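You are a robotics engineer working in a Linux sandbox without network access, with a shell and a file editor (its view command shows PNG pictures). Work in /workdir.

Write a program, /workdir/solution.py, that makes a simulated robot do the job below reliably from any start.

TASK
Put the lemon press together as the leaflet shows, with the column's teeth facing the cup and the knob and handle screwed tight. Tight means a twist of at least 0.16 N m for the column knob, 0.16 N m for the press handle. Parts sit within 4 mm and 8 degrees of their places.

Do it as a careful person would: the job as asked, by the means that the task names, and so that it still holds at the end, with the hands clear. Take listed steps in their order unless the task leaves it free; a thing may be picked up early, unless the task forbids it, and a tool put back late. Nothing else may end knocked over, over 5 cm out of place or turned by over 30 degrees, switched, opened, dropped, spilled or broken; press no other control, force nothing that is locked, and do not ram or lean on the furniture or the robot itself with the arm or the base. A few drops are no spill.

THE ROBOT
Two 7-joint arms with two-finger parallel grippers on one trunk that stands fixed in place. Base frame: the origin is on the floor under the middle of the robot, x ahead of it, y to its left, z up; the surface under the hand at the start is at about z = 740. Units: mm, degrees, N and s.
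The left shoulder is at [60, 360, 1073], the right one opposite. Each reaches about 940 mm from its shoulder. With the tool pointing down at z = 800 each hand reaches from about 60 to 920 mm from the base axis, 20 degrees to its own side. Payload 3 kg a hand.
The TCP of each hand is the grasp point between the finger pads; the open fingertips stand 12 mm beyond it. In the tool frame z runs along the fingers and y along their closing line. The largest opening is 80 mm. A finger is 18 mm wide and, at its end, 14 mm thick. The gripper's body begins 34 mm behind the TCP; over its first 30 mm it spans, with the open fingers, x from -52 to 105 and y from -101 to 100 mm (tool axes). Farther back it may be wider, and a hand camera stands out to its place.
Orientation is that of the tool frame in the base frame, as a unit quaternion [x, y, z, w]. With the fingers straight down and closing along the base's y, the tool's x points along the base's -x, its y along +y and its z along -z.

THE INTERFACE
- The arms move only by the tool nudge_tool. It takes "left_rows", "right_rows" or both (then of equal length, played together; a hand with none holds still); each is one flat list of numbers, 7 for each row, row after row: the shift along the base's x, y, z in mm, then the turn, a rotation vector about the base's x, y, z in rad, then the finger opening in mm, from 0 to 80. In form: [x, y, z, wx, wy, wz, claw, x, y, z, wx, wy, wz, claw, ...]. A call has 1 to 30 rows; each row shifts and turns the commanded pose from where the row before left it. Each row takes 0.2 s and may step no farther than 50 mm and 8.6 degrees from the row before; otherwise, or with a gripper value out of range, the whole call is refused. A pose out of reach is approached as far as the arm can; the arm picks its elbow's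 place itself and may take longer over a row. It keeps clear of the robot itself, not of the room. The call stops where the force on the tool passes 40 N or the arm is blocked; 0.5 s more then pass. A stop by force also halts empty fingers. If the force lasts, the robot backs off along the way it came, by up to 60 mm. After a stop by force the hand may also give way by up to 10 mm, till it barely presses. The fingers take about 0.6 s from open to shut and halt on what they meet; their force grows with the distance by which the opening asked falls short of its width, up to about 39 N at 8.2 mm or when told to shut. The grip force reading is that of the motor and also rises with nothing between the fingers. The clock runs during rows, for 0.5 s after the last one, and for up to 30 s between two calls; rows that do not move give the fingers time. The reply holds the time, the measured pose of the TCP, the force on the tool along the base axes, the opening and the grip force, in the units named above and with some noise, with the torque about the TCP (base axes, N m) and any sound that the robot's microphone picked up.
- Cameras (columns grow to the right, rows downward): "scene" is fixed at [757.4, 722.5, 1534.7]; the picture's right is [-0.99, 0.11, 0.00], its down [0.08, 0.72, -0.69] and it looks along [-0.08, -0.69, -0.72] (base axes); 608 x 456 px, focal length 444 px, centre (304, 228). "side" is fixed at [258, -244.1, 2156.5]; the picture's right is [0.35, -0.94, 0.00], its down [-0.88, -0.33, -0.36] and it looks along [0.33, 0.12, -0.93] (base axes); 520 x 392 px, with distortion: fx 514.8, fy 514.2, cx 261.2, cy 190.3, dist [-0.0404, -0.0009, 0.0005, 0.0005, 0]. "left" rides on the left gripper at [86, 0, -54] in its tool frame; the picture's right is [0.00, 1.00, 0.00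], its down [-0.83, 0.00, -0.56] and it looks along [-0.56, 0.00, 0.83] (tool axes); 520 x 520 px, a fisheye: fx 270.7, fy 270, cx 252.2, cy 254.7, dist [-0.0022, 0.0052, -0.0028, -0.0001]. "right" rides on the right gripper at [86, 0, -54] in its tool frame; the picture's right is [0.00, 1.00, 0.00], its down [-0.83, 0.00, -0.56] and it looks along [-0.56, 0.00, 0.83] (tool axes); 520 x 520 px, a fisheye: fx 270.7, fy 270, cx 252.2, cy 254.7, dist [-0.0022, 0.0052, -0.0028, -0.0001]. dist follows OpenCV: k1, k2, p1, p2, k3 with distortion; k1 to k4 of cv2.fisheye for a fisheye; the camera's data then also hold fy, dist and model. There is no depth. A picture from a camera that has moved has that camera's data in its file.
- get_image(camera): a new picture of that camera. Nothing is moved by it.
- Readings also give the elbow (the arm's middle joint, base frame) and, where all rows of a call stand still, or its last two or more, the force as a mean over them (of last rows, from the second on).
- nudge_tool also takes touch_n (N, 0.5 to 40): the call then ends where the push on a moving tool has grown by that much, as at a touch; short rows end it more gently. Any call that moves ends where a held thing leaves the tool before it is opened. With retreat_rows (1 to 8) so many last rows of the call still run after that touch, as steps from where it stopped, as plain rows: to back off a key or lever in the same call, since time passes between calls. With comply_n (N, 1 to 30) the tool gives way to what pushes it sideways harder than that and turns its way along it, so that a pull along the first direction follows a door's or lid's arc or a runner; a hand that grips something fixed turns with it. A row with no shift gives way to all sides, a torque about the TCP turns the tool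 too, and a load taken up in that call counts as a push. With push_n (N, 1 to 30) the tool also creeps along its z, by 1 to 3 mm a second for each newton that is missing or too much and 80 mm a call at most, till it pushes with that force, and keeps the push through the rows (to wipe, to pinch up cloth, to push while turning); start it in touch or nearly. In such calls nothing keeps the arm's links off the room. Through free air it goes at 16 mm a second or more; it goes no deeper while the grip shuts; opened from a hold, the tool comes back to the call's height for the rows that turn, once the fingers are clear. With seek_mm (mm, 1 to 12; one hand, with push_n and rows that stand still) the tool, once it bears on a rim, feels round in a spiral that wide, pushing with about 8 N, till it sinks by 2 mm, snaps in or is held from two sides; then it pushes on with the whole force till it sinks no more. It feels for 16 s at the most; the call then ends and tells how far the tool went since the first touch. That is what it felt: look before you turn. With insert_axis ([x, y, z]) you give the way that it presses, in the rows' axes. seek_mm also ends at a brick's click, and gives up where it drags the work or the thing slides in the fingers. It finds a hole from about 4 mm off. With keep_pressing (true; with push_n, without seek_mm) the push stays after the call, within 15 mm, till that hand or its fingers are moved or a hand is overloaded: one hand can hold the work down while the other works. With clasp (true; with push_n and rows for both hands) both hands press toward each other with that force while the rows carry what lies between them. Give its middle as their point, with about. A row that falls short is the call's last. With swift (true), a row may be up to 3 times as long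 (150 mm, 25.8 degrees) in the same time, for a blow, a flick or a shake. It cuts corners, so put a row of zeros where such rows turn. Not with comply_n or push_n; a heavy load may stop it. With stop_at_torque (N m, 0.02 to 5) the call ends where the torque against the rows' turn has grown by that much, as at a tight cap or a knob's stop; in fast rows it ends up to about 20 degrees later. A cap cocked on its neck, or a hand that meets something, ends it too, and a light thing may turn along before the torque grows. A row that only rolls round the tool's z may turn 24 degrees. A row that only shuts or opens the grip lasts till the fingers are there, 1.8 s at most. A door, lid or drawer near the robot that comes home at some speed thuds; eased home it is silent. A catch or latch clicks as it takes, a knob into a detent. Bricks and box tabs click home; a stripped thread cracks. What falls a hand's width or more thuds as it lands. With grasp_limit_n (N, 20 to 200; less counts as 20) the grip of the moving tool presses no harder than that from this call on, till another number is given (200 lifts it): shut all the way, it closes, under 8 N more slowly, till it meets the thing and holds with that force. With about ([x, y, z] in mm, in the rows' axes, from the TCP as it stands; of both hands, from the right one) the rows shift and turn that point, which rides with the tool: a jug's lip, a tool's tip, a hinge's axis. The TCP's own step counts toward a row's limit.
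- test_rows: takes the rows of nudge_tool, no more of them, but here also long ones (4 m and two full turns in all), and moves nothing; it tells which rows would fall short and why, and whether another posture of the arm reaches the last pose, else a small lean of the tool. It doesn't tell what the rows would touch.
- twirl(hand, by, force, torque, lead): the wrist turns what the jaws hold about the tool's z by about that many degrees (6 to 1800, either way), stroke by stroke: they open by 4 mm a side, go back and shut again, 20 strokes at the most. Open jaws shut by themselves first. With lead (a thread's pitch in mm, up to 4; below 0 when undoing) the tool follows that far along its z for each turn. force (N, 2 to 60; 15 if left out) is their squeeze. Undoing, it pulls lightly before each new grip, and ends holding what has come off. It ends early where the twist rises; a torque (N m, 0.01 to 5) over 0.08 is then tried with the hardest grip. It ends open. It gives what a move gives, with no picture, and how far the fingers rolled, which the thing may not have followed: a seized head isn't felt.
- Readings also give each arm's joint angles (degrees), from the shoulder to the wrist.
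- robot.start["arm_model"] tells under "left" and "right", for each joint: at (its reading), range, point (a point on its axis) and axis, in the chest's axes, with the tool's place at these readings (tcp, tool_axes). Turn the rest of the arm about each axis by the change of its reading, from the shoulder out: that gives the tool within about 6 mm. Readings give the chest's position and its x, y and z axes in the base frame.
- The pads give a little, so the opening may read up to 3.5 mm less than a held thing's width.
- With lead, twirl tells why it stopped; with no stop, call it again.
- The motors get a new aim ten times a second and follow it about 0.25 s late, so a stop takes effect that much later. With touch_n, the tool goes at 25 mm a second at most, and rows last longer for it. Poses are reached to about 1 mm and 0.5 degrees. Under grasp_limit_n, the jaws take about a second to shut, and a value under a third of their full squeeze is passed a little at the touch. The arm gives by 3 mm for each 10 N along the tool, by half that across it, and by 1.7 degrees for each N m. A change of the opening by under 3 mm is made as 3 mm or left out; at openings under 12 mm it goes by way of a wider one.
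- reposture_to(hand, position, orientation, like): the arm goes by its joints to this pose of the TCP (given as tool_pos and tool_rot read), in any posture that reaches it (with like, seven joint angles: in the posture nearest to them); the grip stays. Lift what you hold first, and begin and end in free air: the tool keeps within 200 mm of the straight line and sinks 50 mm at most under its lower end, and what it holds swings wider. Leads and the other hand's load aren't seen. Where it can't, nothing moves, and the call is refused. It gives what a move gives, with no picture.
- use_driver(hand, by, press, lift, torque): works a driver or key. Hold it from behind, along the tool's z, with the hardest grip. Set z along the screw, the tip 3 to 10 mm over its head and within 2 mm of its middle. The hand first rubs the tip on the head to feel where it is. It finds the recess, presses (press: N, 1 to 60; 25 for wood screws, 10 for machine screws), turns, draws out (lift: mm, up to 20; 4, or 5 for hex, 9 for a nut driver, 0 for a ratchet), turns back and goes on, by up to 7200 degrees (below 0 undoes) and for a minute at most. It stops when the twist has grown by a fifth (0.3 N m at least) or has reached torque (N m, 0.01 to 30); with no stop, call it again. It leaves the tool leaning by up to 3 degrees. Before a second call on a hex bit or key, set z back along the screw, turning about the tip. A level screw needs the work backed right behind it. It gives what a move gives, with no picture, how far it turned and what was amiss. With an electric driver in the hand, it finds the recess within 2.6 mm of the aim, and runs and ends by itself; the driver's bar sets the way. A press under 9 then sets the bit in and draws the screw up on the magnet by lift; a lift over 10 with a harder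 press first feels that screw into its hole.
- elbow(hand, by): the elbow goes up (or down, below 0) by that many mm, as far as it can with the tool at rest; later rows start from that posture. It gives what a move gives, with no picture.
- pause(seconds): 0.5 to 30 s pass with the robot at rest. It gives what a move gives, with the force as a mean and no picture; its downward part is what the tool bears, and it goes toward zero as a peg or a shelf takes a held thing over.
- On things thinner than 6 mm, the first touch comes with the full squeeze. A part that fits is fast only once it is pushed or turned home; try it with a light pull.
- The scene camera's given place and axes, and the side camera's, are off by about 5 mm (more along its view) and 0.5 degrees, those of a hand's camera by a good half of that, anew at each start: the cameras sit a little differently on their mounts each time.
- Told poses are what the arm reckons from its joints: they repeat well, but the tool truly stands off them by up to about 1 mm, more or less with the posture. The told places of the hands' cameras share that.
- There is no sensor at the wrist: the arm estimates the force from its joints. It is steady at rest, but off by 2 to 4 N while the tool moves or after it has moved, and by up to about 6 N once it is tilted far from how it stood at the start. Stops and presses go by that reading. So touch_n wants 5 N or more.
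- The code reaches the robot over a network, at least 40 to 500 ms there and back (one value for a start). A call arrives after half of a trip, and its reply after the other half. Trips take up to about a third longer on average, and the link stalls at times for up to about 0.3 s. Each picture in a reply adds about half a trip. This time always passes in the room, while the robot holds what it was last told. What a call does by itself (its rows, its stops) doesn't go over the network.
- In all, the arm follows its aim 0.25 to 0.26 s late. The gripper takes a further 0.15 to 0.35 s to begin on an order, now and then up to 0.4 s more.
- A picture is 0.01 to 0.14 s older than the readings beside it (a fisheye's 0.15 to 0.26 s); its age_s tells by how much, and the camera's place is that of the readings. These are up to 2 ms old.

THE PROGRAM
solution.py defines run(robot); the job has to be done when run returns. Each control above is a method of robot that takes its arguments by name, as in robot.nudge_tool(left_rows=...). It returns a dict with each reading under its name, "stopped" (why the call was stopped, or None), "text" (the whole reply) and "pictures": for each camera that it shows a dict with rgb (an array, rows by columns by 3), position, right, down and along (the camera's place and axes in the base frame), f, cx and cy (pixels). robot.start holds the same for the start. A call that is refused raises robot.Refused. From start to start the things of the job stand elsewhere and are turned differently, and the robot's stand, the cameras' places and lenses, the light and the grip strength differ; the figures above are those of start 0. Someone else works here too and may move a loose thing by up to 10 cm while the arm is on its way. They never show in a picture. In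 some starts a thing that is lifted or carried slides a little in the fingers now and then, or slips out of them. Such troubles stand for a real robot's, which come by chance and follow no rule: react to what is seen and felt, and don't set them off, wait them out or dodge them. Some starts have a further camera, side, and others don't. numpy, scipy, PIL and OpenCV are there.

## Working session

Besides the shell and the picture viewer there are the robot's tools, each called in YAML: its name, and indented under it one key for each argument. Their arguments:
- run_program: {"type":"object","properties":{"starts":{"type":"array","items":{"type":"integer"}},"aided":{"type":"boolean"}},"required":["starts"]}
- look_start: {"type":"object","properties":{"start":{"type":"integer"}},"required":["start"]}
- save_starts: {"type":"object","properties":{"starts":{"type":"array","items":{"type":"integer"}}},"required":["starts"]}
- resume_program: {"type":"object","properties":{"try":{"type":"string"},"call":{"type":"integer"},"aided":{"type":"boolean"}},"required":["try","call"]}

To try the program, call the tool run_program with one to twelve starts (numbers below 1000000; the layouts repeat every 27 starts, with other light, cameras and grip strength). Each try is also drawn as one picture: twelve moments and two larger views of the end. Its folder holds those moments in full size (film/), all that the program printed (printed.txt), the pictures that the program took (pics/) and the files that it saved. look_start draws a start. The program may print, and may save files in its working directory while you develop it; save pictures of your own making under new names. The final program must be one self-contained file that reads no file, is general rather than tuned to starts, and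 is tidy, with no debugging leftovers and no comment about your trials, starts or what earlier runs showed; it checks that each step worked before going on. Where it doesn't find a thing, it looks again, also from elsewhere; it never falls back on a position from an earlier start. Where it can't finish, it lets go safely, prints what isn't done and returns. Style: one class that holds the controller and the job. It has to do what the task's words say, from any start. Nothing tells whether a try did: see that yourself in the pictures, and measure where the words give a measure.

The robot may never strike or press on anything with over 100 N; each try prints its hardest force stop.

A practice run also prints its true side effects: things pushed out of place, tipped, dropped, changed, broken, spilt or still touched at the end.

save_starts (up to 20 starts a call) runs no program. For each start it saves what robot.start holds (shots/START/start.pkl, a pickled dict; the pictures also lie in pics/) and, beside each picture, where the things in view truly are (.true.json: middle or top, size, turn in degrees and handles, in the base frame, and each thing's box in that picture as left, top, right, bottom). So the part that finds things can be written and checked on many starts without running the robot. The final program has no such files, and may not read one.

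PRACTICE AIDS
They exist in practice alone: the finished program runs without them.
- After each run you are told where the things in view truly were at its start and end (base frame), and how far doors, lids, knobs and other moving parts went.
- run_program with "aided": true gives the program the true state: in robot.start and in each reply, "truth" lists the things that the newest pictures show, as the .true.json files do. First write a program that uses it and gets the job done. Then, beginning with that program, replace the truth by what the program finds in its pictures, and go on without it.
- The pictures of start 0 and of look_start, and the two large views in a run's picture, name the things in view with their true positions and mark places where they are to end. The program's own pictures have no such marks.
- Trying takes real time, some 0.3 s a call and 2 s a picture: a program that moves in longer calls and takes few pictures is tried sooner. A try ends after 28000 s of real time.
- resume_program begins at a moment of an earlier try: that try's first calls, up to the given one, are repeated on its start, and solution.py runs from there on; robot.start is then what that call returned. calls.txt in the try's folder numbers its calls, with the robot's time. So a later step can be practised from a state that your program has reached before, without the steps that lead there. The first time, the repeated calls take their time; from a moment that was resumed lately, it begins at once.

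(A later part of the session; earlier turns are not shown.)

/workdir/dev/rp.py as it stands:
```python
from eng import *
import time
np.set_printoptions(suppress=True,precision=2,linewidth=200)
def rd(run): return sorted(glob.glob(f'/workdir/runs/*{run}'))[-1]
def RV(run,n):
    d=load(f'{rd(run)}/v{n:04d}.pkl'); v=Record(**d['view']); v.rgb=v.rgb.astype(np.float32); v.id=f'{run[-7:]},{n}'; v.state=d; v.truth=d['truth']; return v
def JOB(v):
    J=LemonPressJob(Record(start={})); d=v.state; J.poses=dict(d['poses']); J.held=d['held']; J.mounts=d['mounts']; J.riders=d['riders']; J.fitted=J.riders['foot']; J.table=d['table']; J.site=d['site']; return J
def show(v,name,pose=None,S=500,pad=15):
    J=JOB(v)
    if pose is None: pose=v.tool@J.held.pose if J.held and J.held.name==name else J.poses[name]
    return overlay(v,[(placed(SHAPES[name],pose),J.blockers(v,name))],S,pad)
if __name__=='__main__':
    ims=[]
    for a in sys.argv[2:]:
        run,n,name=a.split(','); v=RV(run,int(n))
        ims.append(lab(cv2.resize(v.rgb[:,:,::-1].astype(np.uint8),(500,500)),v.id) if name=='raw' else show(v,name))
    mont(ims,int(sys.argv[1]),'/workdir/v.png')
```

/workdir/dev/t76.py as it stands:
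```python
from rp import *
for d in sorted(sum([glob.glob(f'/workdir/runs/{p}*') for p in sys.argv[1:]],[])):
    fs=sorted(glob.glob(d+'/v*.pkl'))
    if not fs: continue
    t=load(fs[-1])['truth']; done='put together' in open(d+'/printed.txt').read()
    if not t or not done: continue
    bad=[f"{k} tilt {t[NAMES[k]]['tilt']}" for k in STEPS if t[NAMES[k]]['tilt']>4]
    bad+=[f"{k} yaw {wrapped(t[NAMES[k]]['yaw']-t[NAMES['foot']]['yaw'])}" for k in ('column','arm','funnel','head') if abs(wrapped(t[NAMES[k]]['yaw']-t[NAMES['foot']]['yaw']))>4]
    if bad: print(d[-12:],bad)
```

View /workdir/v.png

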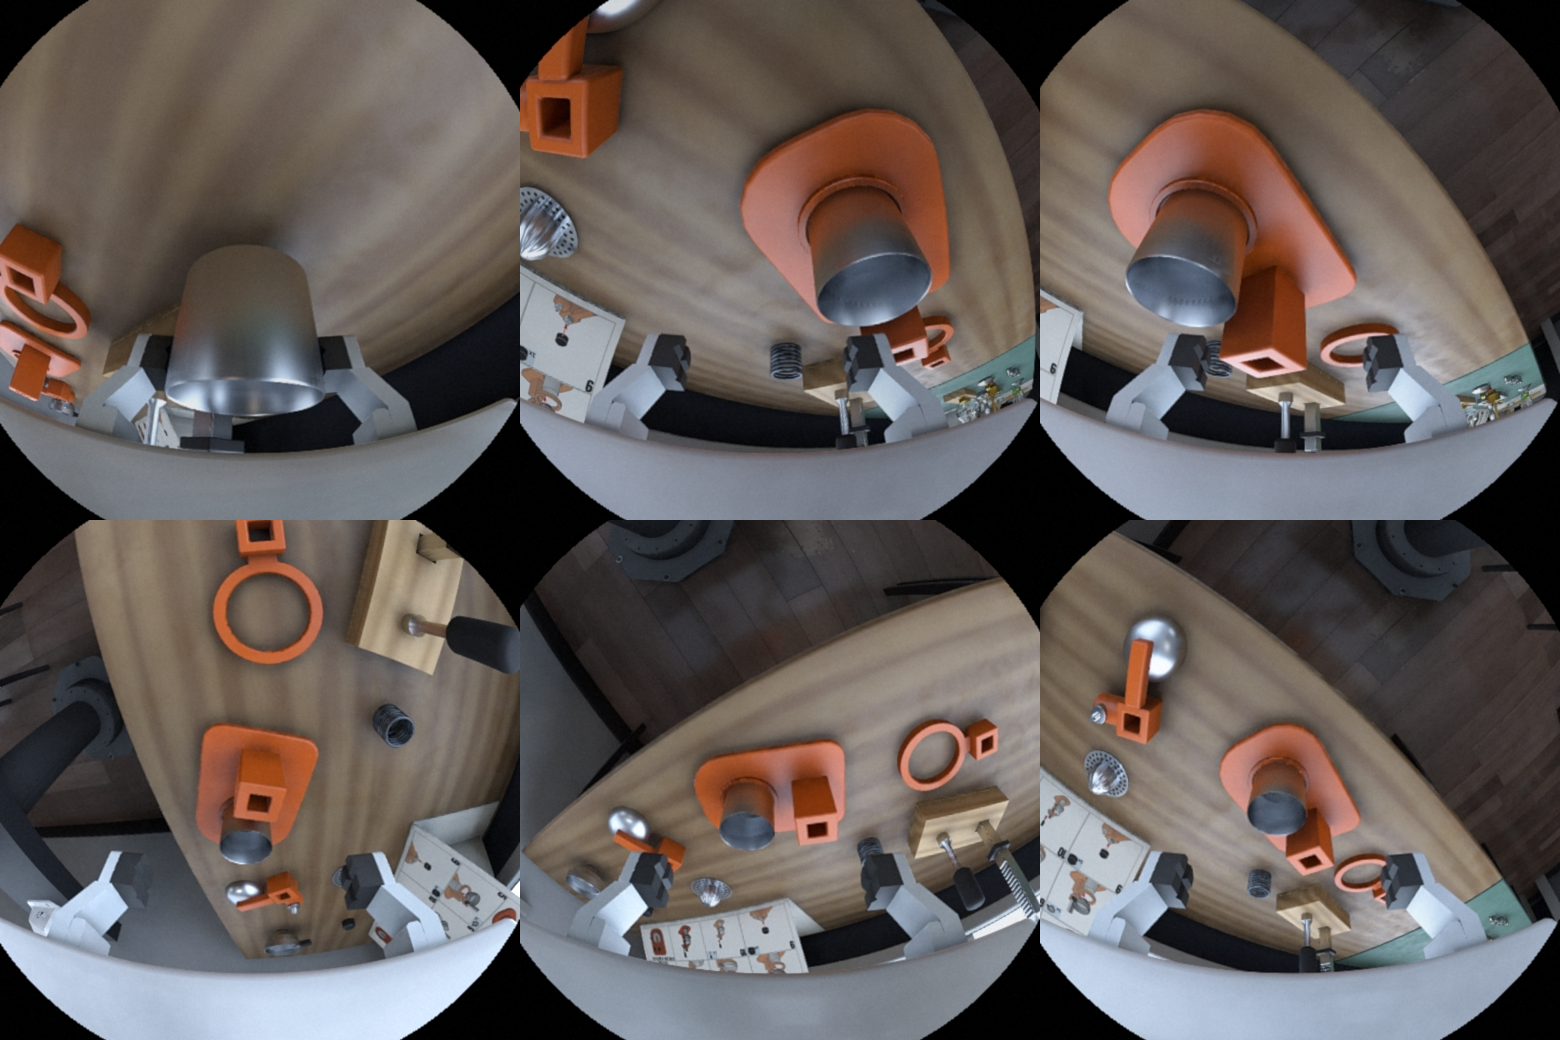

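run_program:
  starts: [154,155,149,126,156,157,158,159,160,161,162,163]
  aided: true

```text
start 154: the program ran to its end; ended at 1316 s after 745 calls; force stops 0; side effects: none; picture: runs/054_start154/film.png
truly, at the start (base frame, mm): press foot middle [706.0, 72.0, 776.0], turned 68.0 degrees; juice cup middle [717.0, 510.0, 766.0], turned 21.0 degrees; toothed column middle [775.0, 330.0, 847.0], turned -8.0 degrees; ring arm middle [635.0, 280.0, 753.0], turned -160.0 degrees; juice funnel middle [763.0, -333.0, 764.0], turned 7.0 degrees; strainer cone middle [894.0, 125.0, 758.0], turned 31.0 degrees; return spring middle [904.0, 280.0, 758.0], turned -49.0 degrees; press head middle [786.0, -112.0, 763.0], turned 86.0 degrees; column knob middle [609.0, -60.0, 750.0], turned 116.0 degrees; press handle middle [764.0, 255.0, 833.0], turned -98.0 degrees; drying block middle [770.0, 295.0, 764.0], turned -98.0 degrees; press leaflet middle [984.0, -180.0, 873.0], turned -90.0 degrees
truly, at the end (base frame, mm): press foot middle [640.0, 91.0, 776.0], turned -20.0 degrees; juice cup middle [632.0, 68.0, 778.0], turned -7.0 degrees; toothed column middle [656.0, 133.0, 853.0], turned -21.0 degrees; ring arm middle [638.0, 88.0, 848.0], turned -21.0 degrees; juice funnel middle [641.0, 64.0, 837.0], turned -21.0 degrees; strainer cone middle [631.0, 67.0, 868.0], turned 27.0 degrees; return spring middle [656.0, 134.0, 880.0], turned -70.0 degrees; press head middle [649.0, 90.0, 920.0], turned -22.0 degrees; column knob middle [656.0, 133.0, 952.0], turned -176.0 degrees; press handle middle [694.0, 116.0, 991.0], turned -108.0 degrees
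The press is put together.
calls 745 wall 1347s aside:strainer | aside:foot

start 155: the program ran to its end; ended at 1400 s after 789 calls; force stops 0; side effects: none; picture: runs/054_start155/film.png
truly, at the start (base frame, mm): press foot middle [727.0, 48.0, 776.0], turned -91.0 degrees; juice cup middle [624.0, 420.0, 766.0], turned 75.0 degrees; toothed column middle [879.0, 243.0, 847.0], turned 7.0 degrees; ring arm middle [651.0, 212.0, 753.0], turned -34.0 degrees; juice funnel middle [704.0, -297.0, 764.0], turned 165.0 degrees; strainer cone middle [791.0, -170.0, 758.0], turned -99.0 degrees; return spring middle [781.0, 160.0, 758.0], turned 6.0 degrees; press head middle [679.0, -133.0, 763.0], turned -6.0 degrees; column knob middle [578.0, -94.0, 750.0], turned 86.0 degrees; press handle middle [888.0, 169.0, 833.0], turned -83.0 degrees; press leaflet middle [967.0, -230.0, 873.0], turned -90.0 degrees
truly, at the end (base frame, mm): press foot middle [679.0, 28.0, 776.0], turned -100.0 degrees; juice cup middle [655.0, 33.0, 778.0], turned 36.0 degrees; toothed column middle [723.0, 20.0, 853.0], turned -101.0 degrees; ring arm middle [675.0, 30.0, 849.0], turned -101.0 degrees; juice funnel middle [653.0, 23.0, 837.0], turned -100.0 degrees; strainer cone middle [654.0, 35.0, 868.0], turned -169.0 degrees; return spring middle [724.0, 21.0, 880.0], turned 6.0 degrees; press head middle [680.0, 20.0, 921.0], turned -103.0 degrees; column knob middle [723.0, 20.0, 952.0], turned 89.0 degrees; press handle middle [713.0, -20.0, 991.0], turned -117.0 degrees
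Looking again: the head is not where it was.
The press is put together.
calls 789 wall 1452s aside:foot | !!@213 | JOLT@310[-1. -7.  2.] | JOLT@311[ 0. 11. 28.] | aside:handle

start 149: the program ran to its end; ended at 1202 s after 728 calls; force stops 0; side effects: none; picture: runs/054_start149/film.png
truly, at the start (base frame, mm): press foot middle [736.0, 68.0, 776.0], turned -90.0 degrees; juice cup middle [814.0, 487.0, 766.0], turned 170.0 degrees; toothed column middle [859.0, 368.0, 847.0], turned 35.0 degrees; ring arm middle [685.0, 313.0, 753.0], turned -82.0 degrees; juice funnel middle [688.0, -341.0, 764.0], turned -148.0 degrees; strainer cone middle [900.0, 184.0, 758.0], turned -177.0 degrees; return spring middle [755.0, 196.0, 758.0], turned 34.0 degrees; press head middle [693.0, -138.0, 763.0], turned 123.0 degrees; column knob middle [811.0, -267.0, 750.0], turned -94.0 degrees; press handle middle [903.0, 306.0, 833.0], turned -55.0 degrees
truly, at the end (base frame, mm): press foot middle [655.0, 31.0, 776.0], turned -100.0 degrees; juice cup middle [631.0, 36.0, 778.0], turned 129.0 degrees; toothed column middle [699.0, 23.0, 853.0], turned -101.0 degrees; ring arm middle [651.0, 32.0, 848.0], turned -101.0 degrees; juice funnel middle [630.0, 25.0, 837.0], turned -100.0 degrees; strainer cone middle [632.0, 37.0, 868.0], turned -173.0 degrees; return spring middle [699.0, 22.0, 880.0], turned 21.0 degrees; press head middle [655.0, 22.0, 921.0], turned -103.0 degrees; column knob middle [699.0, 22.0, 952.0], turned 14.0 degrees; press handle middle [688.0, -18.0, 991.0], turned -87.0 degrees
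The press is put together.
calls 728 wall 1319s aside:foot | aside:handle

start 126: the program ran to its end; ended at 1643 s after 829 calls; force stops 0; side effects: none; picture: runs/054_start126/film.png
truly, at the start (base frame, mm): press foot middle [757.0, 133.0, 776.0], turned -62.0 degrees; juice cup middle [801.0, 505.0, 766.0], turned 54.0 degrees; toothed column middle [813.0, 366.0, 847.0], turned 0.0 degrees; ring arm middle [673.0, 356.0, 753.0], turned 96.0 degrees; juice funnel middle [642.0, -288.0, 764.0], turned 84.0 degrees; strainer cone middle [810.0, -73.0, 758.0], turned -22.0 degrees; return spring middle [920.0, 312.0, 758.0], turned 54.0 degrees; press head middle [671.0, -69.0, 763.0], turned 43.0 degrees; column knob middle [789.0, -358.0, 750.0], turned 92.0 degrees; press handle middle [813.0, 291.0, 833.0], turned -90.0 degrees; drying block middle [813.0, 331.0, 764.0], turned -90.0 degrees
truly, at the end (base frame, mm): press foot middle [657.0, 111.0, 776.0], turned -180.0 degrees; juice cup middle [657.0, 136.0, 778.0], turned 25.0 degrees; toothed column middle [657.0, 66.0, 853.0], turned -180.0 degrees; ring arm middle [657.0, 115.0, 848.0], turned -180.0 degrees; juice funnel middle [648.0, 144.0, 836.0], turned 135.0 degrees; strainer cone middle [655.0, 136.0, 834.0], turned -158.0 degrees; return spring middle [658.0, 67.0, 880.0], turned 47.0 degrees; press head middle [695.0, -108.0, 763.0], turned -179.0 degrees; column knob middle [789.0, -358.0, 750.0], turned 92.0 degrees; press handle middle [730.0, 475.0, 797.0], turned -90.0 degrees
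Looking again: the funnel slipped out of the fingers.
Looking again: the fingers missed the strainer.
Looking again: the strainer is not where it was.
Looking again: the strainer is not where it was.
Looking again: the fingers missed the strainer.
Looking again: the strainer is not where it was.
Looking again: the strainer is not where it was.
Looking again: the fingers missed the strainer.
Looking again: the strainer is not where it was.
Stopped: there is no way to fit the funnel. Not fitted: funnel, head, knob, handle.
calls 829 wall 1557s aside:foot | !!@183 | aside:funnel | aside:handle | JOLT@396[ -10. -105.  151.] | JOLT@397[-8.  3. 21.] | JOLT@398[-29.  -9.   4.] | aside:head | aside:strainer | !!@496 | aside:strainer | !!@535 | aside:strainer | !!@572 | aside:strainer | JOLT@628[  0. -12.   0.] | !!@628 | aside:strainer | !!@667 | aside:strainer | !!@711 | aside:strainer | !!@756 | aside:strainer | !!@794 | aside:strainer

start 156: the program ran to its end; ended at 1625 s after 841 calls; force stops 0; side effects: none; picture: runs/054_start156/film.png
truly, at the start (base frame, mm): press foot middle [665.0, -23.0, 776.0], turned 97.0 degrees; juice cup middle [625.0, 435.0, 766.0], turned 109.0 degrees; toothed column middle [790.0, 315.0, 847.0], turned 14.0 degrees; ring arm middle [625.0, 170.0, 753.0], turned 127.0 degrees; juice funnel middle [736.0, -497.0, 764.0], turned -39.0 degrees; strainer cone middle [838.0, 102.0, 758.0], turned -81.0 degrees; return spring middle [809.0, -68.0, 758.0], turned 139.0 degrees; press head middle [759.0, -236.0, 763.0], turned 138.0 degrees; column knob middle [634.0, -444.0, 750.0], turned 0.0 degrees; press handle middle [809.0, 242.0, 833.0], turned -76.0 degrees; drying block middle [799.0, 281.0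, 764.0], turned -76.0 degrees
truly, at the end (base frame, mm): press foot middle [665.0, -23.0, 776.0], turned 97.0 degrees; juice cup middle [690.0, -20.0, 778.0], turned 71.0 degrees; toothed column middle [621.0, -28.0, 853.0], turned 97.0 degrees; ring arm middle [670.0, -22.0, 848.0], turned 97.0 degrees; juice funnel middle [689.0, -9.0, 837.0], turned 97.0 degrees; strainer cone middle [690.0, -20.0, 868.0], turned 138.0 degrees; return spring middle [621.0, -28.0, 880.0], turned 161.0 degrees; press head middle [663.0, -14.0, 920.0], turned 96.0 degrees; column knob middle [622.0, -28.0, 952.0], turned 16.0 degrees; press handle middle [619.0, 14.0, 991.0], turned -99.0 degrees
Looking again: the fingers missed the knob.
The press is put together.
calls 841 wall 1532s aside:funnel | !!@336

start 157: the program ran to its end; ended at 1496 s after 853 calls; force stops 0; side effects: none; picture: runs/054_start157/film.png
truly, at the start (base frame, mm): press foot middle [696.0, 68.0, 776.0], turned -98.0 degrees; juice cup middle [919.0, 387.0, 766.0], turned -31.0 degrees; toothed column middle [809.0, 393.0, 847.0], turned -9.0 degrees; ring arm middle [645.0, 264.0, 753.0], turned 95.0 degrees; juice funnel middle [699.0, -330.0, 764.0], turned 141.0 degrees; strainer cone middle [820.0, -193.0, 758.0], turned 100.0 degrees; return spring middle [763.0, 198.0, 758.0], turned -127.0 degrees; press head middle [693.0, -113.0, 763.0], turned -86.0 degrees; column knob middle [629.0, -223.0, 750.0], turned 138.0 degrees; press handle middle [798.0, 319.0, 833.0], turned -99.0 degrees; drying block middle [804.0, 358.0, 764.0], turned -99.0 degrees
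truly, at the end (base frame, mm): press foot middle [657.0, 53.0, 776.0], turned -100.0 degrees; juice cup middle [633.0, 57.0, 778.0], turned -41.0 degrees; toothed column middle [701.0, 45.0, 853.0], turned -101.0 degrees; ring arm middle [653.0, 54.0, 849.0], turned -101.0 degrees; juice funnel middle [632.0, 48.0, 837.0], turned -101.0 degrees; strainer cone middle [633.0, 59.0, 868.0], turned 119.0 degrees; return spring middle [701.0, 45.0, 880.0], turned -137.0 degrees; press head middle [657.0, 45.0, 921.0], turned -102.0 degrees; column knob middle [701.0, 45.0, 952.0], turned 157.0 degrees; press handle middle [691.0, 4.0, 991.0], turned -113.0 degrees
Looking again: the foot is not where it was.
Looking again: the handle slipped out of the fingers.
The press is put together.
calls 853 wall 1447s aside:foot | !!@25 | aside:foot | aside:column | aside:handle | !!@672

start 158: the program ran to its end; ended at 1224 s after 749 calls; force stops 0; side effects: none; picture: runs/054_start158/film.png
truly, at the start (base frame, mm): press foot middle [709.0, -20.0, 776.0], turned -86.0 degrees; juice cup middle [745.0, 462.0, 766.0], turned -81.0 degrees; toothed column middle [921.0, 232.0, 847.0], turned 19.0 degrees; ring arm middle [738.0, 191.0, 753.0], turned 34.0 degrees; juice funnel middle [642.0, -358.0, 764.0], turned 98.0 degrees; strainer cone middle [750.0, -184.0, 758.0], turned -18.0 degrees; return spring middle [829.0, 343.0, 758.0], turned -139.0 degrees; press head middle [616.0, -208.0, 763.0], turned -87.0 degrees; column knob middle [759.0, -301.0, 750.0], turned -161.0 degrees; press handle middle [945.0, 161.0, 833.0], turned -71.0 degrees
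truly, at the end (base frame, mm): press foot middle [709.0, -20.0, 776.0], turned -86.0 degrees; juice cup middle [685.0, -21.0, 778.0], turned -120.0 degrees; toothed column middle [754.0, -17.0, 853.0], turned -87.0 degrees; ring arm middle [705.0, -19.0, 848.0], turned -87.0 degrees; juice funnel middle [685.0, -32.0, 837.0], turned -87.0 degrees; strainer cone middle [684.0, -21.0, 868.0], turned -30.0 degrees; return spring middle [753.0, -17.0, 880.0], turned -165.0 degrees; press head middle [711.0, -28.0, 920.0], turned -88.0 degrees; column knob middle [753.0, -17.0, 952.0], turned -54.0 degrees; press handle middle [753.0, -60.0, 991.0], turned -73.0 degrees
Looking again: the cup is not where it was.
The press is put together.
calls 749 wall 1350s !!@25 | aside:handle

start 159: the program ran to its end; ended at 1241 s after 722 calls; force stops 0; side effects: none; picture: runs/054_start159/film.png
truly, at the start (base frame, mm): press foot middle [754.0, 83.0, 776.0], turned -92.0 degrees; juice cup middle [618.0, 342.0, 766.0], turned -110.0 degrees; toothed column middle [929.0, 266.0, 847.0], turned 9.0 degrees; ring arm middle [803.0, 421.0, 753.0], turned 110.0 degrees; juice funnel middle [704.0, -313.0, 764.0], turned 25.0 degrees; strainer cone middle [635.0, 235.0, 758.0], turned 33.0 degrees; return spring middle [746.0, 280.0, 758.0], turned 42.0 degrees; press head middle [701.0, -132.0, 763.0], turned 96.0 degrees; column knob middle [722.0, -220.0, 750.0], turned -72.0 degrees; press handle middle [941.0, 192.0, 833.0], turned -81.0 degrees; press leaflet middle [924.0, -232.0, 873.0], turned -94.0 degrees; drying block middle [935.0, 231.0, 764.0], turned -81.0 degrees
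truly, at the end (base frame, mm): press foot middle [663.0, 46.0, 776.0], turned -21.0 degrees; juice cup middle [654.0, 23.0, 778.0], turned -131.0 degrees; toothed column middle [678.0, 88.0, 853.0], turned -22.0 degrees; ring arm middle [660.0, 43.0, 848.0], turned -22.0 degrees; juice funnel middle [662.0, 20.0, 837.0], turned -23.0 degrees; strainer cone middle [651.0, 23.0, 868.0], turned 55.0 degrees; return spring middle [678.0, 88.0, 880.0], turned 22.0 degrees; press head middle [670.0, 45.0, 921.0], turned -23.0 degrees; column knob middle [678.0, 88.0, 952.0], turned -50.0 degrees; press handle middle [716.0, 71.0, 991.0], turned -143.0 degrees
The press is put together.
calls 722 wall 1323s aside:foot | aside:handle

start 160: the program ran to its end; ended at 1338 s after 684 calls; force stops 0; side effects: none; picture: runs/054_start160/film.png
truly, at the start (base frame, mm): press foot middle [756.0, 7.0, 776.0], turned -62.0 degrees; juice cup middle [575.0, 376.0, 766.0], turned -2.0 degrees; toothed column middle [778.0, 240.0, 847.0], turned -12.0 degrees; ring arm middle [619.0, 222.0, 753.0], turned 130.0 degrees; juice funnel middle [717.0, -430.0, 764.0], turned 32.0 degrees; strainer cone middle [780.0, -243.0, 758.0], turned -175.0 degrees; return spring middle [837.0, 361.0, 758.0], turned 80.0 degrees; press head middle [653.0, -200.0, 763.0], turned -106.0 degrees; column knob middle [817.0, -319.0, 750.0], turned 23.0 degrees; press handle middle [763.0, 167.0, 833.0], turned -102.0 degrees
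truly, at the end (base frame, mm): press foot middle [663.0, 24.0, 776.0], turned -20.0 degrees; juice cup middle [654.0, -1.0, 778.0], turned -36.0 degrees; toothed column middle [679.0, 66.0, 853.0], turned -22.0 degrees; ring arm middle [661.0, 20.0, 848.0], turned -21.0 degrees; juice funnel middle [663.0, -3.0, 837.0], turned -21.0 degrees; strainer cone middle [652.0, 0.0, 868.0], turned -151.0 degrees; return spring middle [679.0, 66.0, 880.0], turned 58.0 degrees; press head middle [671.0, 23.0, 920.0], turned -22.0 degrees; column knob middle [679.0, 66.0, 952.0], turned 136.0 degrees; press handle middle [717.0, 48.0, 991.0], turned -112.0 degrees
The press is put together.
calls 684 wall 1386s aside:foot

start 161: the program ran to its end; ended at 1578 s after 783 calls; force stops 0; side effects: none; picture: runs/054_start161/film.png
truly, at the start (base frame, mm): press foot middle [745.0, 80.0, 776.0], turned -90.0 degrees; juice cup middle [685.0, 423.0, 766.0], turned 171.0 degrees; toothed column middle [843.0, 365.0, 847.0], turned -13.0 degrees; ring arm middle [648.0, 280.0, 753.0], turned 131.0 degrees; juice funnel middle [775.0, -360.0, 764.0], turned 47.0 degrees; strainer cone middle [809.0, -55.0, 758.0], turned 121.0 degrees; return spring middle [903.0, 193.0, 758.0], turned 26.0 degrees; press head middle [662.0, -156.0, 763.0], turned 179.0 degrees; column knob middle [651.0, -354.0, 750.0], turned -136.0 degrees; press handle middle [826.0, 292.0, 833.0], turned -103.0 degrees
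truly, at the end (base frame, mm): press foot middle [665.0, 86.0, 776.0], turned -160.0 degrees; juice cup middle [657.0, 110.0, 778.0], turned 146.0 degrees; toothed column middle [680.0, 44.0, 853.0], turned -161.0 degrees; ring arm middle [665.0, 91.0, 848.0], turned -161.0 degrees; juice funnel middle [648.0, 107.0, 837.0], turned -161.0 degrees; strainer cone middle [660.0, 112.0, 868.0], turned 140.0 degrees; return spring middle [681.0, 44.0, 880.0], turned 15.0 degrees; press head middle [658.0, 82.0, 920.0], turned -162.0 degrees; column knob middle [680.0, 45.0, 952.0], turned -102.0 degrees; press handle middle [640.0, 33.0, 991.0], turned -132.0 degrees
Looking again: the strainer is not where it was.
The press is put together.
calls 783 wall 1467s aside:foot | !!@229 | aside:handle

start 162: the program ran to its end; ended at 1325 s after 707 calls; force stops 0; side effects: none; picture: runs/054_start162/film.png
truly, at the start (base frame, mm): press foot middle [658.0, -35.0, 776.0], turned 79.0 degrees; juice cup middle [717.0, 247.0, 766.0], turned 120.0 degrees; toothed column middle [921.0, 132.0, 847.0], turned -25.0 degrees; ring arm middle [665.0, 130.0, 753.0], turned 74.0 degrees; juice funnel middle [686.0, -394.0, 764.0], turned -154.0 degrees; strainer cone middle [815.0, -142.0, 758.0], turned 98.0 degrees; return spring middle [756.0, 394.0, 758.0], turned 61.0 degrees; press head middle [686.0, -234.0, 763.0], turned 161.0 degrees; column knob middle [788.0, 52.0, 750.0], turned 87.0 degrees; press handle middle [889.0, 64.0, 833.0], turned -115.0 degrees; press leaflet middle [976.0, -304.0, 873.0], turned -88.0 degrees; drying block middle [906.0, 100.0, 764.0], turned -115.0 degrees
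truly, at the end (base frame, mm): press foot middle [656.0, -74.0, 776.0], turned -80.0 degrees; juice cup middle [632.0, -78.0, 778.0], turned 101.0 degrees; toothed column middle [700.0, -66.0, 853.0], turned -82.0 degrees; ring arm middle [652.0, -74.0, 848.0], turned -82.0 degrees; juice funnel middle [634.0, -87.0, 837.0], turned -81.0 degrees; strainer cone middle [632.0, -76.0, 868.0], turned 92.0 degrees; return spring middle [701.0, -67.0, 880.0], turned 13.0 degrees; press head middle [659.0, -81.0, 921.0], turned -83.0 degrees; column knob middle [700.0, -67.0, 952.0], turned 80.0 degrees; press handle middle [704.0, -108.0, 991.0], turned -173.0 degrees
The press is put together.
calls 707 wall 1319s aside:foot | aside:handle

start 163: the program ran to its end; ended at 1771 s after 969 calls; force stops 0; side effects: none; picture: runs/054_start163/film.png
truly, at the start (base frame, mm): press foot middle [770.0, 86.0, 776.0], turned -86.0 degrees; juice cup middle [716.0, 432.0, 766.0], turned 133.0 degrees; toothed column middle [840.0, 392.0, 847.0], turned -3.0 degrees; ring arm middle [659.0, 297.0, 753.0], turned -132.0 degrees; juice funnel middle [666.0, -376.0, 764.0], turned 150.0 degrees; strainer cone middle [720.0, -202.0, 758.0], turned -55.0 degrees; return spring middle [788.0, 228.0, 758.0], turned 22.0 degrees; press head middle [675.0, -59.0, 763.0], turned 72.0 degrees; column knob middle [568.0, -217.0, 750.0], turned -101.0 degrees; press handle middle [836.0, 317.0, 833.0], turned -93.0 degrees; press leaflet middle [974.0, -215.0, 873.0], turned -93.0 degrees; drying block middle [838.0, 357.0, 764.0], turned -93.0 degrees
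truly, at the end (base frame, mm): press foot middle [677.0, 103.0, 776.0], turned -80.0 degrees; juice cup middle [653.0, 99.0, 778.0], turned 98.0 degrees; toothed column middle [722.0, 111.0, 853.0], turned -81.0 degrees; ring arm middle [673.0, 103.0, 848.0], turned -81.0 degrees; juice funnel middle [655.0, 88.0, 837.0], turned -81.0 degrees; strainer cone middle [653.0, 99.0, 868.0], turned -3.0 degrees; return spring middle [722.0, 111.0, 880.0], turned -118.0 degrees; press head middle [680.0, 96.0, 921.0], turned -83.0 degrees; column knob middle [721.0, 110.0, 952.0], turned -39.0 degrees; press handle middle [725.0, 69.0, 991.0], turned -113.0 degrees
Looking again: the funnel slipped out of the fingers.
Looking again: the funnel is not where it was.
Looking again: the strainer slipped out of the fingers.
Looking again: the knob slipped out of the fingers.
The press is put together.
calls 969 wall 1847s aside:foot | !!@190 | !!@229 | !!@335 | aside:strainer | !!@593
```

```bash
cd /workdir && cat lg.sh && W=230 ./lg.sh 054_start126 370 420 all | grep -v "fit m" | head -90
```

```text
#!/bin/bash
# lg.sh run from to [all]
d=$(ls -d /workdir/runs/*$1* | tail -1)
if [ -n "$4" ]; then awk -v a=$2 -v b=$3 '$1>=a && $1<=b' $d/log.txt; else awk -v a=$2 -v b=$3 '$1>=a && $1<=b' $d/log.txt | grep -v "\. nudge.*q7=[-0-9.]* *$" | grep -v "reposture\|repos \|park\|make_way\|let_go"; fi | sed 's/  */ /g; s/stopped in row/row/; s/the force on the tool changed by as much as was asked.*/TOUCH/; s/\(feasible \[<[^>]*>\).*\(= .*\)/\1 \2/' | sed "s/ E\[[^]]*\] Q\[[^]]*\]//" | cut -c1-${W:-200}
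 370 689.4 . repos l (420.1,399.9,1089.9 y-0.1 t0.1) g34.5/0 F[0.5, 1.3, 1.6] T[-0.08, 0.04, 0.01] q7=-6.2 {'position': [420.0, 400.0, 1090.0], 'like': [2.5, -9.9, 3.6, 125.2, 0.7, 64.7, 5.7], 'orientation': [0.0, 1.0, 0.0, 0.0]} 
 370 689.4 < park = None 
 370 689.4 locate handle [v366 v368] [1.50 1.50 2 2] 16 = 0.75 (729.8,475.4,741.0 y-90.1 t0.1) ERR(-0.1,0.4,1.0 y-0) truetilt 0 z740.0
 370 689.4 < carry_out = None 
 370 689.4 hindrances spring = [] 
 371 689.4 feasible [<spring left cost 10.8 goal(656.5,65.2,881.0 y-15.4 t0.3) hold(-0.0,0.0,33.0 y-165.0 t24.0)> = <spring left cost 10.8 goal(656.5,65.2,881.0 y-15.4 t0.3) hold(-0.0,0.0,33.0 y-165.0 t24.0)> 
 371 689.4 next_plan = <spring left cost 10.8 goal(656.5,65.2,881.0 y-15.4 t0.3) hold(-0.0,0.0,33.0 y-165.0 t24.0)> 
 371 689.4 > carry_out <spring left cost 10.8 goal(656.5,65.2,881.0 y-15.4 t0.3) hold(-0.0,0.0,33.0 y-165.0 t24.0)>
 371 689.4 > grasp <spring left cost 10.8 goal(656.5,65.2,881.0 y-15.4 t0.3) hold(-0.0,0.0,33.0 y-165.0 t24.0)>
 372 696.6 . nudge l (919.4,311.0,827.9 y-164.8 t23.9) g57.5/0 F[-1.4, 0.0, 1.0] T[-0.09, 0.09, 0.14] q7=-146.6 
 373 696.6 > watch v373
 373 696.6 < watch = None 
 374 696.6 locate spring [v374] [4 0.30 0.30 3] 20 = 0.72 (919.2,312.2,740.0 y-0.0 t0.0) ERR(-0.8,0.2,1.5 y-54) truetilt 0 z740.0
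 375 699.3 . nudge l (918.9,312.2,803.0 y-165.1 t24.1) g57.5/0 F[-1.0, 0.1, 1.3] T[0.04, -0.04, 0.17] q7=-146.8 
 376 701.7 . nudge l (919.9,312.1,772.6 y-165.1 t24.0) g57.5/0 F[-3.0, 0.6, 2.8] T[-0.19, -0.01, 0.14] q7=-148.1 {'touch_n': 8} 
 377 703.0 . nudge l (919.4,311.9,773.9 y-165.1 t24.1) g57.5/0 F[-1.3, 0.4, 2.3] T[-0.12, 0.1, 0.2] q7=-147.7 
 378 704.2 . nudge l (919.0,312.9,772.5 y-165.1 t24.1) g57.5/0 F[-1.1, 0.1, 2.8] T[-0.09, 0.09, 0.2] q7=-147.8 
 379 706.4 . nudge l (919.1,312.9,772.8 y-165.1 t24.1) g34.9/35 F[-1.3, 0.3, 2.7] T[-0.08, 0.07, 0.19] q7=-147.8 
 379 706.4 < grasp = None 
 379 706.4 > lift <spring left cost 10.8 goal(656.5,65.2,881.0 y-15.4 t0.3) hold(-0.0,0.0,33.0 y-165.0 t24.0)>
 380 708.2 . nudge l (918.9,312.4,795.2 y-165.1 t24.1) g34.9/35 F[-1.9, 0.0, 1.1] T[-0.05, -0.02, 0.13] q7=-147.0 
 381 708.2 locate_held [v381] = None inhand [-13.1 0. 29.3] world(918.9,312.4,763.1 y-0.1 t0.5) ERR(-0.2,-0.6,2.5 y-55) truetilt 0 z762.0
 381 708.2 < lift = None 
 381 708.2 > lower <spring left cost 10.8 goal(656.5,65.2,881.0 y-15.4 t0.3) hold(-0.0,0.0,33.0 y-165.0 t24.0)>
 382 710.3 . nudge l (919.1,312.2,828.9 y-165.1 t24.1) g34.9/35 F[-1.5, 0.3, 1.5] T[-0.11, 0.03, 0.14] q7=-146.7 
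 383 715.4 . nudge l (657.0,114.8,992.5 y180.0 t23.5) g34.9/35 F[-1.4, -0.7, 1.5] T[0.05, -0.02, 0.13] q7=-133.5 
 385 717.9 . nudge l (656.4,15.0,993.0 y179.2 t24.2) g34.9/35 F[-1.3, 0.9, 2.0] T[-0.25, -0.09, 0.1] q7=-123.2 
 387 720.1 . nudge l (656.6,65.1,1000.4 y179.6 t23.8) g34.9/35 F[-0.4, 0.3, 0.8] T[-0.09, 0.03, 0.12] q7=-128.4 
 388 720.1 locate_held [v384 v386 v388] = None inhand [-13.4 0.1 29.3] world(656.2,65.0,968.2 y-15.4 t0.8) ERR(-0.6,-0.0,1.5 y-55) truetilt 0 z968.0
 388 720.1 locate column [v384 v386 v388] [1.50 0.80 0.70 1.20] = 0.61 (657.5,66.1,752.2 y179.7 t0.2) ERR(0.4,0.3,0.1 y-0) truetilt 1 z752.0
 389 722.9 . nudge l (657.1,66.3,994.4 y179.8 t24.6) g34.9/35 F[-0.6, 0.5, 0.7] T[-0.07, 0.07, 0.1] q7=-126.7 
 390 724.2 . nudge l (656.8,66.6,992.6 y179.9 t24.7) g34.9/35 F[-1.6, -0.4, 1.6] T[0.0, 0.04, 0.18] q7=-126.8 
 391 725.5 . nudge l (658.1,66.6,993.7 y179.9 t24.7) g34.9/35 F[-1.7, -0.6, 0.7] T[-0.02, 0.05, 0.13] q7=-126.9 
 392 726.8 . nudge l (657.2,66.3,993.5 y179.9 t24.7) g34.9/36 F[-1.8, -0.5, 1.1] T[-0.01, 0.06, 0.17] q7=-126.8 
 393 731.9 . nudge l (657.4,66.7,918.0 y179.9 t24.6) g34.9/35 F[0.1, 1.7, 1.7] T[-0.32, 0.04, -0.02] q7=-117.8 {'touch_n': 7} STOP row 21 (left hand): TOUCH
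 394 733.7 . pause l (657.3,66.7,918.0 y179.9 t24.6) g34.9/35 F[0.1, 1.8, 1.6] T[-0.33, 0.04, -0.02] q7=-117.8 {'seconds': 1} 
 394 733.7 < lower = (657.3,66.4,862.2 y-15.3 t0.2) 
 394 733.7 > let_go 
 395 735.3 . nudge l (656.7,66.6,917.7 y179.9 t24.6) g35.0/22 F[-0.3, 1.3, 1.1] T[-0.27, 0.02, 0.02] q7=-117.7 
 396 735.3 JOLT@396[ -10. -105. 151.]
 396 737.1 . nudge l (656.7,66.4,918.2 y179.9 t24.7) g36.0/0 F[-0.3, 1.9, 1.4] T[-0.32, 0.04, 0.02] q7=-117.6 
 397 737.1 JOLT@397[-8. 3. 21.]
 397 738.3 . nudge l (656.7,66.4,918.1 y179.9 t24.7) g44.0/0 F[-0.2, 1.8, 1.6] T[-0.32, 0.04, 0.0] q7=-117.6 
 398 738.3 JOLT@398[-29. -9. 4.]
 398 740.3 . nudge l (656.3,67.1,962.6 y179.8 t24.7) g44.0/0 F[-1.7, -0.1, 2.1] T[-0.11, 0.0, 0.16] q7=-123.0 
 398 740.3 < let_go = None 
 399 741.6 . nudge l (656.9,66.6,982.4 y179.8 t24.7) g44.0/0 F[-2.4, -0.5, 1.0] T[0.01, -0.04, 0.15] q7=-125.2 
 400 743.1 . nudge l (657.2,117.2,982.6 y179.8 t24.7) g44.0/0 F[-1.3, 1.0, 3.0] T[-0.11, 0.13, 0.09] q7=-130.7 
 402 745.5 . nudge l (655.2,16.9,982.7 y179.8 t24.7) g44.0/0 F[-1.2, 1.0, 1.8] T[-0.13, -0.08, 0.02] q7=-120.9 
 404 750.5 . nudge l (663.1,216.1,935.2 y-92.6 t0.1) g80.1/0 F[-0.8, 0.4, 1.0] T[-0.06, -0.14, 0.15] q7=-74.6 
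 406 754.3 . nudge l (560.6,150.6,935.0 y-22.5 t0.1) g80.1/0 F[-0.6, 0.8, 1.2] T[-0.18, 0.0, 0.08] q7=1.9 
 408 757.9 . nudge l (586.1,33.4,936.8 y47.5 t0.3) g80.1/0 F[0.2, 1.4, 1.2] T[-0.25, -0.03, -0.01] q7=80.6 
 409 757.9 > park left
 410 760.2 . nudge l (586.2,34.0,1029.4 y47.4 t0.3) g80.1/0 F[0.4, 1.7, 2.0] T[-0.34, 0.04, 0.01] q7=80.0 
 411 763.2 . repos l (419.8,399.9,1089.9 y0.1 t0.3) g80.1/0 F[-0.8, 0.2, 0.6] T[-0.2, -0.03, 0.05] q7=-6.2 {'position': [420.0, 400.0, 1090.0], 'like': [2.5, -9.9, 3.6, 125.2, 0.7, 64.7, 5.7], 'orientation': [0.0, 1.0, 0.0, 0.0]} 
 411 763.2 < park = None 
 411 763.2 locate spring [v401 v403 v405 v407 v409] [1.50 1.50 2 2] 16 = 0.68 (656.9,66.6,863.1 y-15.3 t1.8) ERR(-0.3,0.1,3.1 y-52) truetilt 2 z861.0
 411 763.2 > take_stock [v401 v403 v405 v407 v409]
 411 763.2 find_on_press funnel [v401 v403 v405 v407 v409] = m0.59 s0.38(655.0,135.2,811.3 y-179.9 t1.5) 
 411 763.2 find_on_press strainer [v401 v403 v405 v407 v409] = m0.30 s0.53(655.4,136.1,849.2 y-179.9 t1.5) cpu14
 411 763.2 < take_stock = None cup column arm strainer funnel spring cpu16
 411 763.2 < carry_out = None cpu18
 411 763.2 hindrances head = [] 
 412 763.2 feasible [<head right cost 1.7 goal(657.3,66.4,897.2 y179.7 t0.2) hold(0.0,-36.0,37.0 y-90.0 t0.0)> = <head right cost 1.7 goal(657.3,66.4,897.2 y179.7 t0.2) hold(0.0,-36.0,37.0 y-90.0 t0.0)> 
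 412 763.2 next_plan = <head right cost 1.7 goal(657.3,66.4,897.2 y179.7 t0.2) hold(0.0,-36.0,37.0 y-90.0 t0.0)> 
 412 763.2 > carry_out <head right cost 1.7 goal(657.3,66.4,897.2 y179.7 t0.2) hold(0.0,-36.0,37.0 y-90.0 t0.0)>
 412 763.2 > grasp <head right cost 1.7 goal(657.3,66.4,897.2 y179.7 t0.2) hold(0.0,-36.0,37.0 y-90.0 t0.0)>
 413 781.4 . nudge r (468.3,-286.0,1039.0 y-8.9 t0.3) g40.0/0 F[1.0, -0.1, -1.2] T[0.04, -0.02, -0.11] q7=16.9 
 414 783.1 . nudge r (515.9,-231.5,987.1 y-18.4 t0.3) g40.0/0 F[0.9, -0.5, -0.1] T[0.11, 0.08, 0.03] q7=32.9 
 415 785.0 . nudge r (579.6,-159.7,919.2 y-31.0 t0.2) g40.0/0 F[1.3, -0.8, -2.4] T[0.14, 0.03, -0.12] q7=55.6 
 416 787.0 . nudge r (659.8,-70.0,833.1 y-46.8 t0.2) g40.0/0 F[1.9, -0.1, -1.5] T[0.1, 0.17, -0.01] q7=78.0 
 417 787.0 > watch v417
 417 787.0 < watch = None 
 418 787.0 locate head [v418] [4 0.30 0.30 3] 20 = 0.75 (634.7,-44.4,740.9 y43.3 t0.1) ERR(-0.3,-0.2,0.8 y0) truetilt 0 z740.0
 419 789.8 . nudge r (659.9,-71.1,808.3 y-46.8 t0.4) g40.0/0 F[1.5, 0.7, -0.5] T[-0.03, 0.14, 0.1] q7=77.7 
 420 791.1 . nudge r (659.1,-69.6,808.2 y-46.3 t0.1) g40.0/0 F[1.8, 1.4, -1.5] T[-0.1, 0.14, 0.07] q7=77.8 
```

```bash
cd /workdir/dev && export OMP_NUM_THREADS=1 && python3 t76.py 054; cd ..; W=230 ./lg.sh 054_start155 295 325 all | grep -v "fit m" | head -60
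```

```text
 295 515.0 locate_held [v295] = None inhand [13.1 -0. 29.3] world(782.0,160.9,762.4 y0.1 t0.1) ERR(1.0,-0.1,2.9 y-6) truetilt 0 z761.0
 295 515.0 < lift = None 
 295 515.0 > lower <spring left cost 6.6 goal(723.8,18.8,881.1 y-9.6 t0.2) hold(0.0,0.0,33.0 y-30.0 t24.0)>
 296 516.8 . nudge l (781.8,160.7,838.3 y-29.9 t24.1) g35.2/27 F[0.6, -0.6, -3.4] T[-0.24, 0.12, 0.04] q7=-17.3 
 297 520.7 . nudge l (692.3,-21.0,993.3 y-39.3 t23.9) g35.2/27 F[1.8, 0.8, -0.5] T[-0.27, 0.49, -0.21] q7=-6.3 
 299 523.1 . nudge l (755.0,57.9,993.5 y-39.2 t23.9) g35.2/26 F[0.6, 1.1, 0.1] T[-0.23, 0.27, -0.05] q7=-17.1 
 301 524.9 . nudge l (723.5,18.0,1001.0 y-39.7 t23.9) g35.2/27 F[1.6, 0.8, 0.3] T[-0.15, 0.54, -0.13] q7=-12.6 
 302 524.9 locate_held [v298 v300 v302] = None inhand [13.1 0. 29. ] world(723.4,18.2,969.2 y-9.9 t0.6) ERR(0.3,0.4,2.5 y-6) truetilt 0 z968.0
 302 524.9 locate column [v298 v300 v302] [1.50 0.80 0.70 1.20] = 0.63 (723.1,20.6,752.4 y-100.4 t0.3) ERR(-0.2,-0.0,0.4 y-0) truetilt 1 z752.0
 303 526.7 . nudge l (723.8,20.9,993.4 y-40.7 t24.1) g35.2/27 F[-0.5, -1.0, -0.6] T[-0.09, 0.3, -0.03] q7=-13.7 
 304 527.8 . nudge l (722.4,20.4,993.4 y-40.3 t23.6) g35.2/26 F[0.1, 1.6, -2.2] T[-0.32, 0.28, -0.12] q7=-12.9 
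 305 528.9 . nudge l (722.3,20.4,993.3 y-40.3 t23.6) g35.2/27 F[0.1, 1.6, -2.2] T[-0.33, 0.29, -0.13] q7=-12.9 
 306 530.0 . nudge l (723.8,20.8,992.9 y-40.3 t23.6) g35.2/27 F[-1.5, 1.3, -0.1] T[-0.25, 0.17, -0.07] q7=-13.0 
 307 535.0 . nudge l (724.0,20.9,918.8 y-40.1 t24.1) g35.2/27 F[-0.3, -0.1, 1.6] T[-0.1, 0.34, 0.07] q7=-13.2 {'touch_n': 7} STOP row 22 (left hand): TOUCH
 308 536.7 . pause l (724.0,21.0,918.9 y-40.1 t24.1) g35.2/28 F[-0.5, -0.2, 1.2] T[-0.1, 0.33, 0.06] q7=-13.2 {'seconds': 1} 
 308 536.7 < lower = (722.8,21.1,862.4 y-10.4 t0.3) 
 308 536.7 > let_go 
 309 538.1 . nudge l (724.0,21.0,918.8 y-40.1 t24.1) g35.5/17 F[0.0, -0.3, 1.2] T[-0.1, 0.36, 0.04] q7=-13.2 
 310 538.1 JOLT@310[-1. -7. 2.]
 310 539.7 . nudge l (723.9,21.0,918.9 y-40.1 t24.1) g36.5/0 F[-0.8, 0.2, 1.1] T[-0.13, 0.29, 0.02] q7=-13.2 
 311 539.7 JOLT@311[ 0. 11. 28.]
 311 541.0 . nudge l (724.0,21.0,918.8 y-40.1 t24.1) g44.5/0 F[-0.8, 0.1, 1.1] T[-0.12, 0.28, 0.05] q7=-13.2 
 312 542.9 . nudge l (725.0,21.3,964.2 y-40.1 t24.1) g44.5/0 F[-0.4, -0.1, -2.9] T[-0.27, 0.12, -0.06] q7=-13.4 
 312 542.9 < let_go = None 
 313 544.0 . nudge l (724.6,21.1,982.5 y-40.1 t24.1) g44.5/0 F[0.7, -1.0, 0.1] T[-0.08, 0.43, -0.04] q7=-13.5 
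 314 545.3 . nudge l (691.6,-17.4,982.5 y-40.1 t24.2) g44.5/0 F[1.8, 2.0, -0.9] T[-0.33, 0.44, -0.16] q7=-7.8 
 316 547.2 . nudge l (757.9,60.1,981.2 y-40.1 t24.1) g44.5/0 F[0.8, 0.3, -3.5] T[-0.26, 0.21, -0.04] q7=-18.7 
 318 551.0 . nudge l (694.8,130.1,935.9 y-98.2 t0.4) g80.0/0 F[2.4, -0.2, -0.4] T[0.01, 0.43, -0.07] q7=-69.5 
 320 554.3 . nudge l (587.0,77.7,935.1 y-28.2 t0.2) g80.0/0 F[0.5, 3.0, 0.6] T[-0.33, 0.23, -0.02] q7=4.3 
 322 557.7 . nudge l (600.5,-42.5,934.9 y41.7 t0.2) g80.0/0 F[1.5, 0.0, -0.6] T[-0.08, 0.37, 0.01] q7=80.5 
 323 557.7 > park left
 324 559.5 . nudge l (600.8,-42.1,1030.2 y41.6 t0.1) g80.0/0 F[-1.0, 1.9, -0.1] T[-0.24, 0.13, 0.06] q7=79.9 
 325 562.4 . repos l (419.9,399.7,1089.8 y0.1 t0.3) g80.0/0 F[3.2, 0.3, -0.2] T[-0.13, 0.52, 0.03] q7=-6.1 {'position': [420.0, 400.0, 1090.0], 'like': [5.6, -7.9, 3.6, 129.7, 0.5, 58.2, 8.9], 'orientation': [0.0, 1.0, 0.0, 0.0]} 
 325 562.4 < park = None 
 325 562.4 locate spring [v315 v317 v319 v321 v323] [1.50 1.50 2 2] 16 = 0.68 (723.7,22.0,862.7 y-10.4 t0.3) ERR(0.6,-0.1,2.1 y-17) truetilt 2 z862.0
 325 562.4 > take_stock [v315 v317 v319 v321 v323]
 325 562.4 find_on_press funnel [v315 v317 v319 v321 v323] = m0.60 s0.39(655.1,31.8,811.4 y-100.0 t2.5) 
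 325 562.4 find_on_press strainer [v315 v317 v319 v321 v323] = m0.67 s0.83(659.6,24.6,860.1 y117.7 t31.2) cpu14
 325 562.4 < take_stock = None cup column arm funnel spring cpu16
 325 562.4 < carry_out = None cpu18
 325 562.4 hindrances strainer = [] 
```

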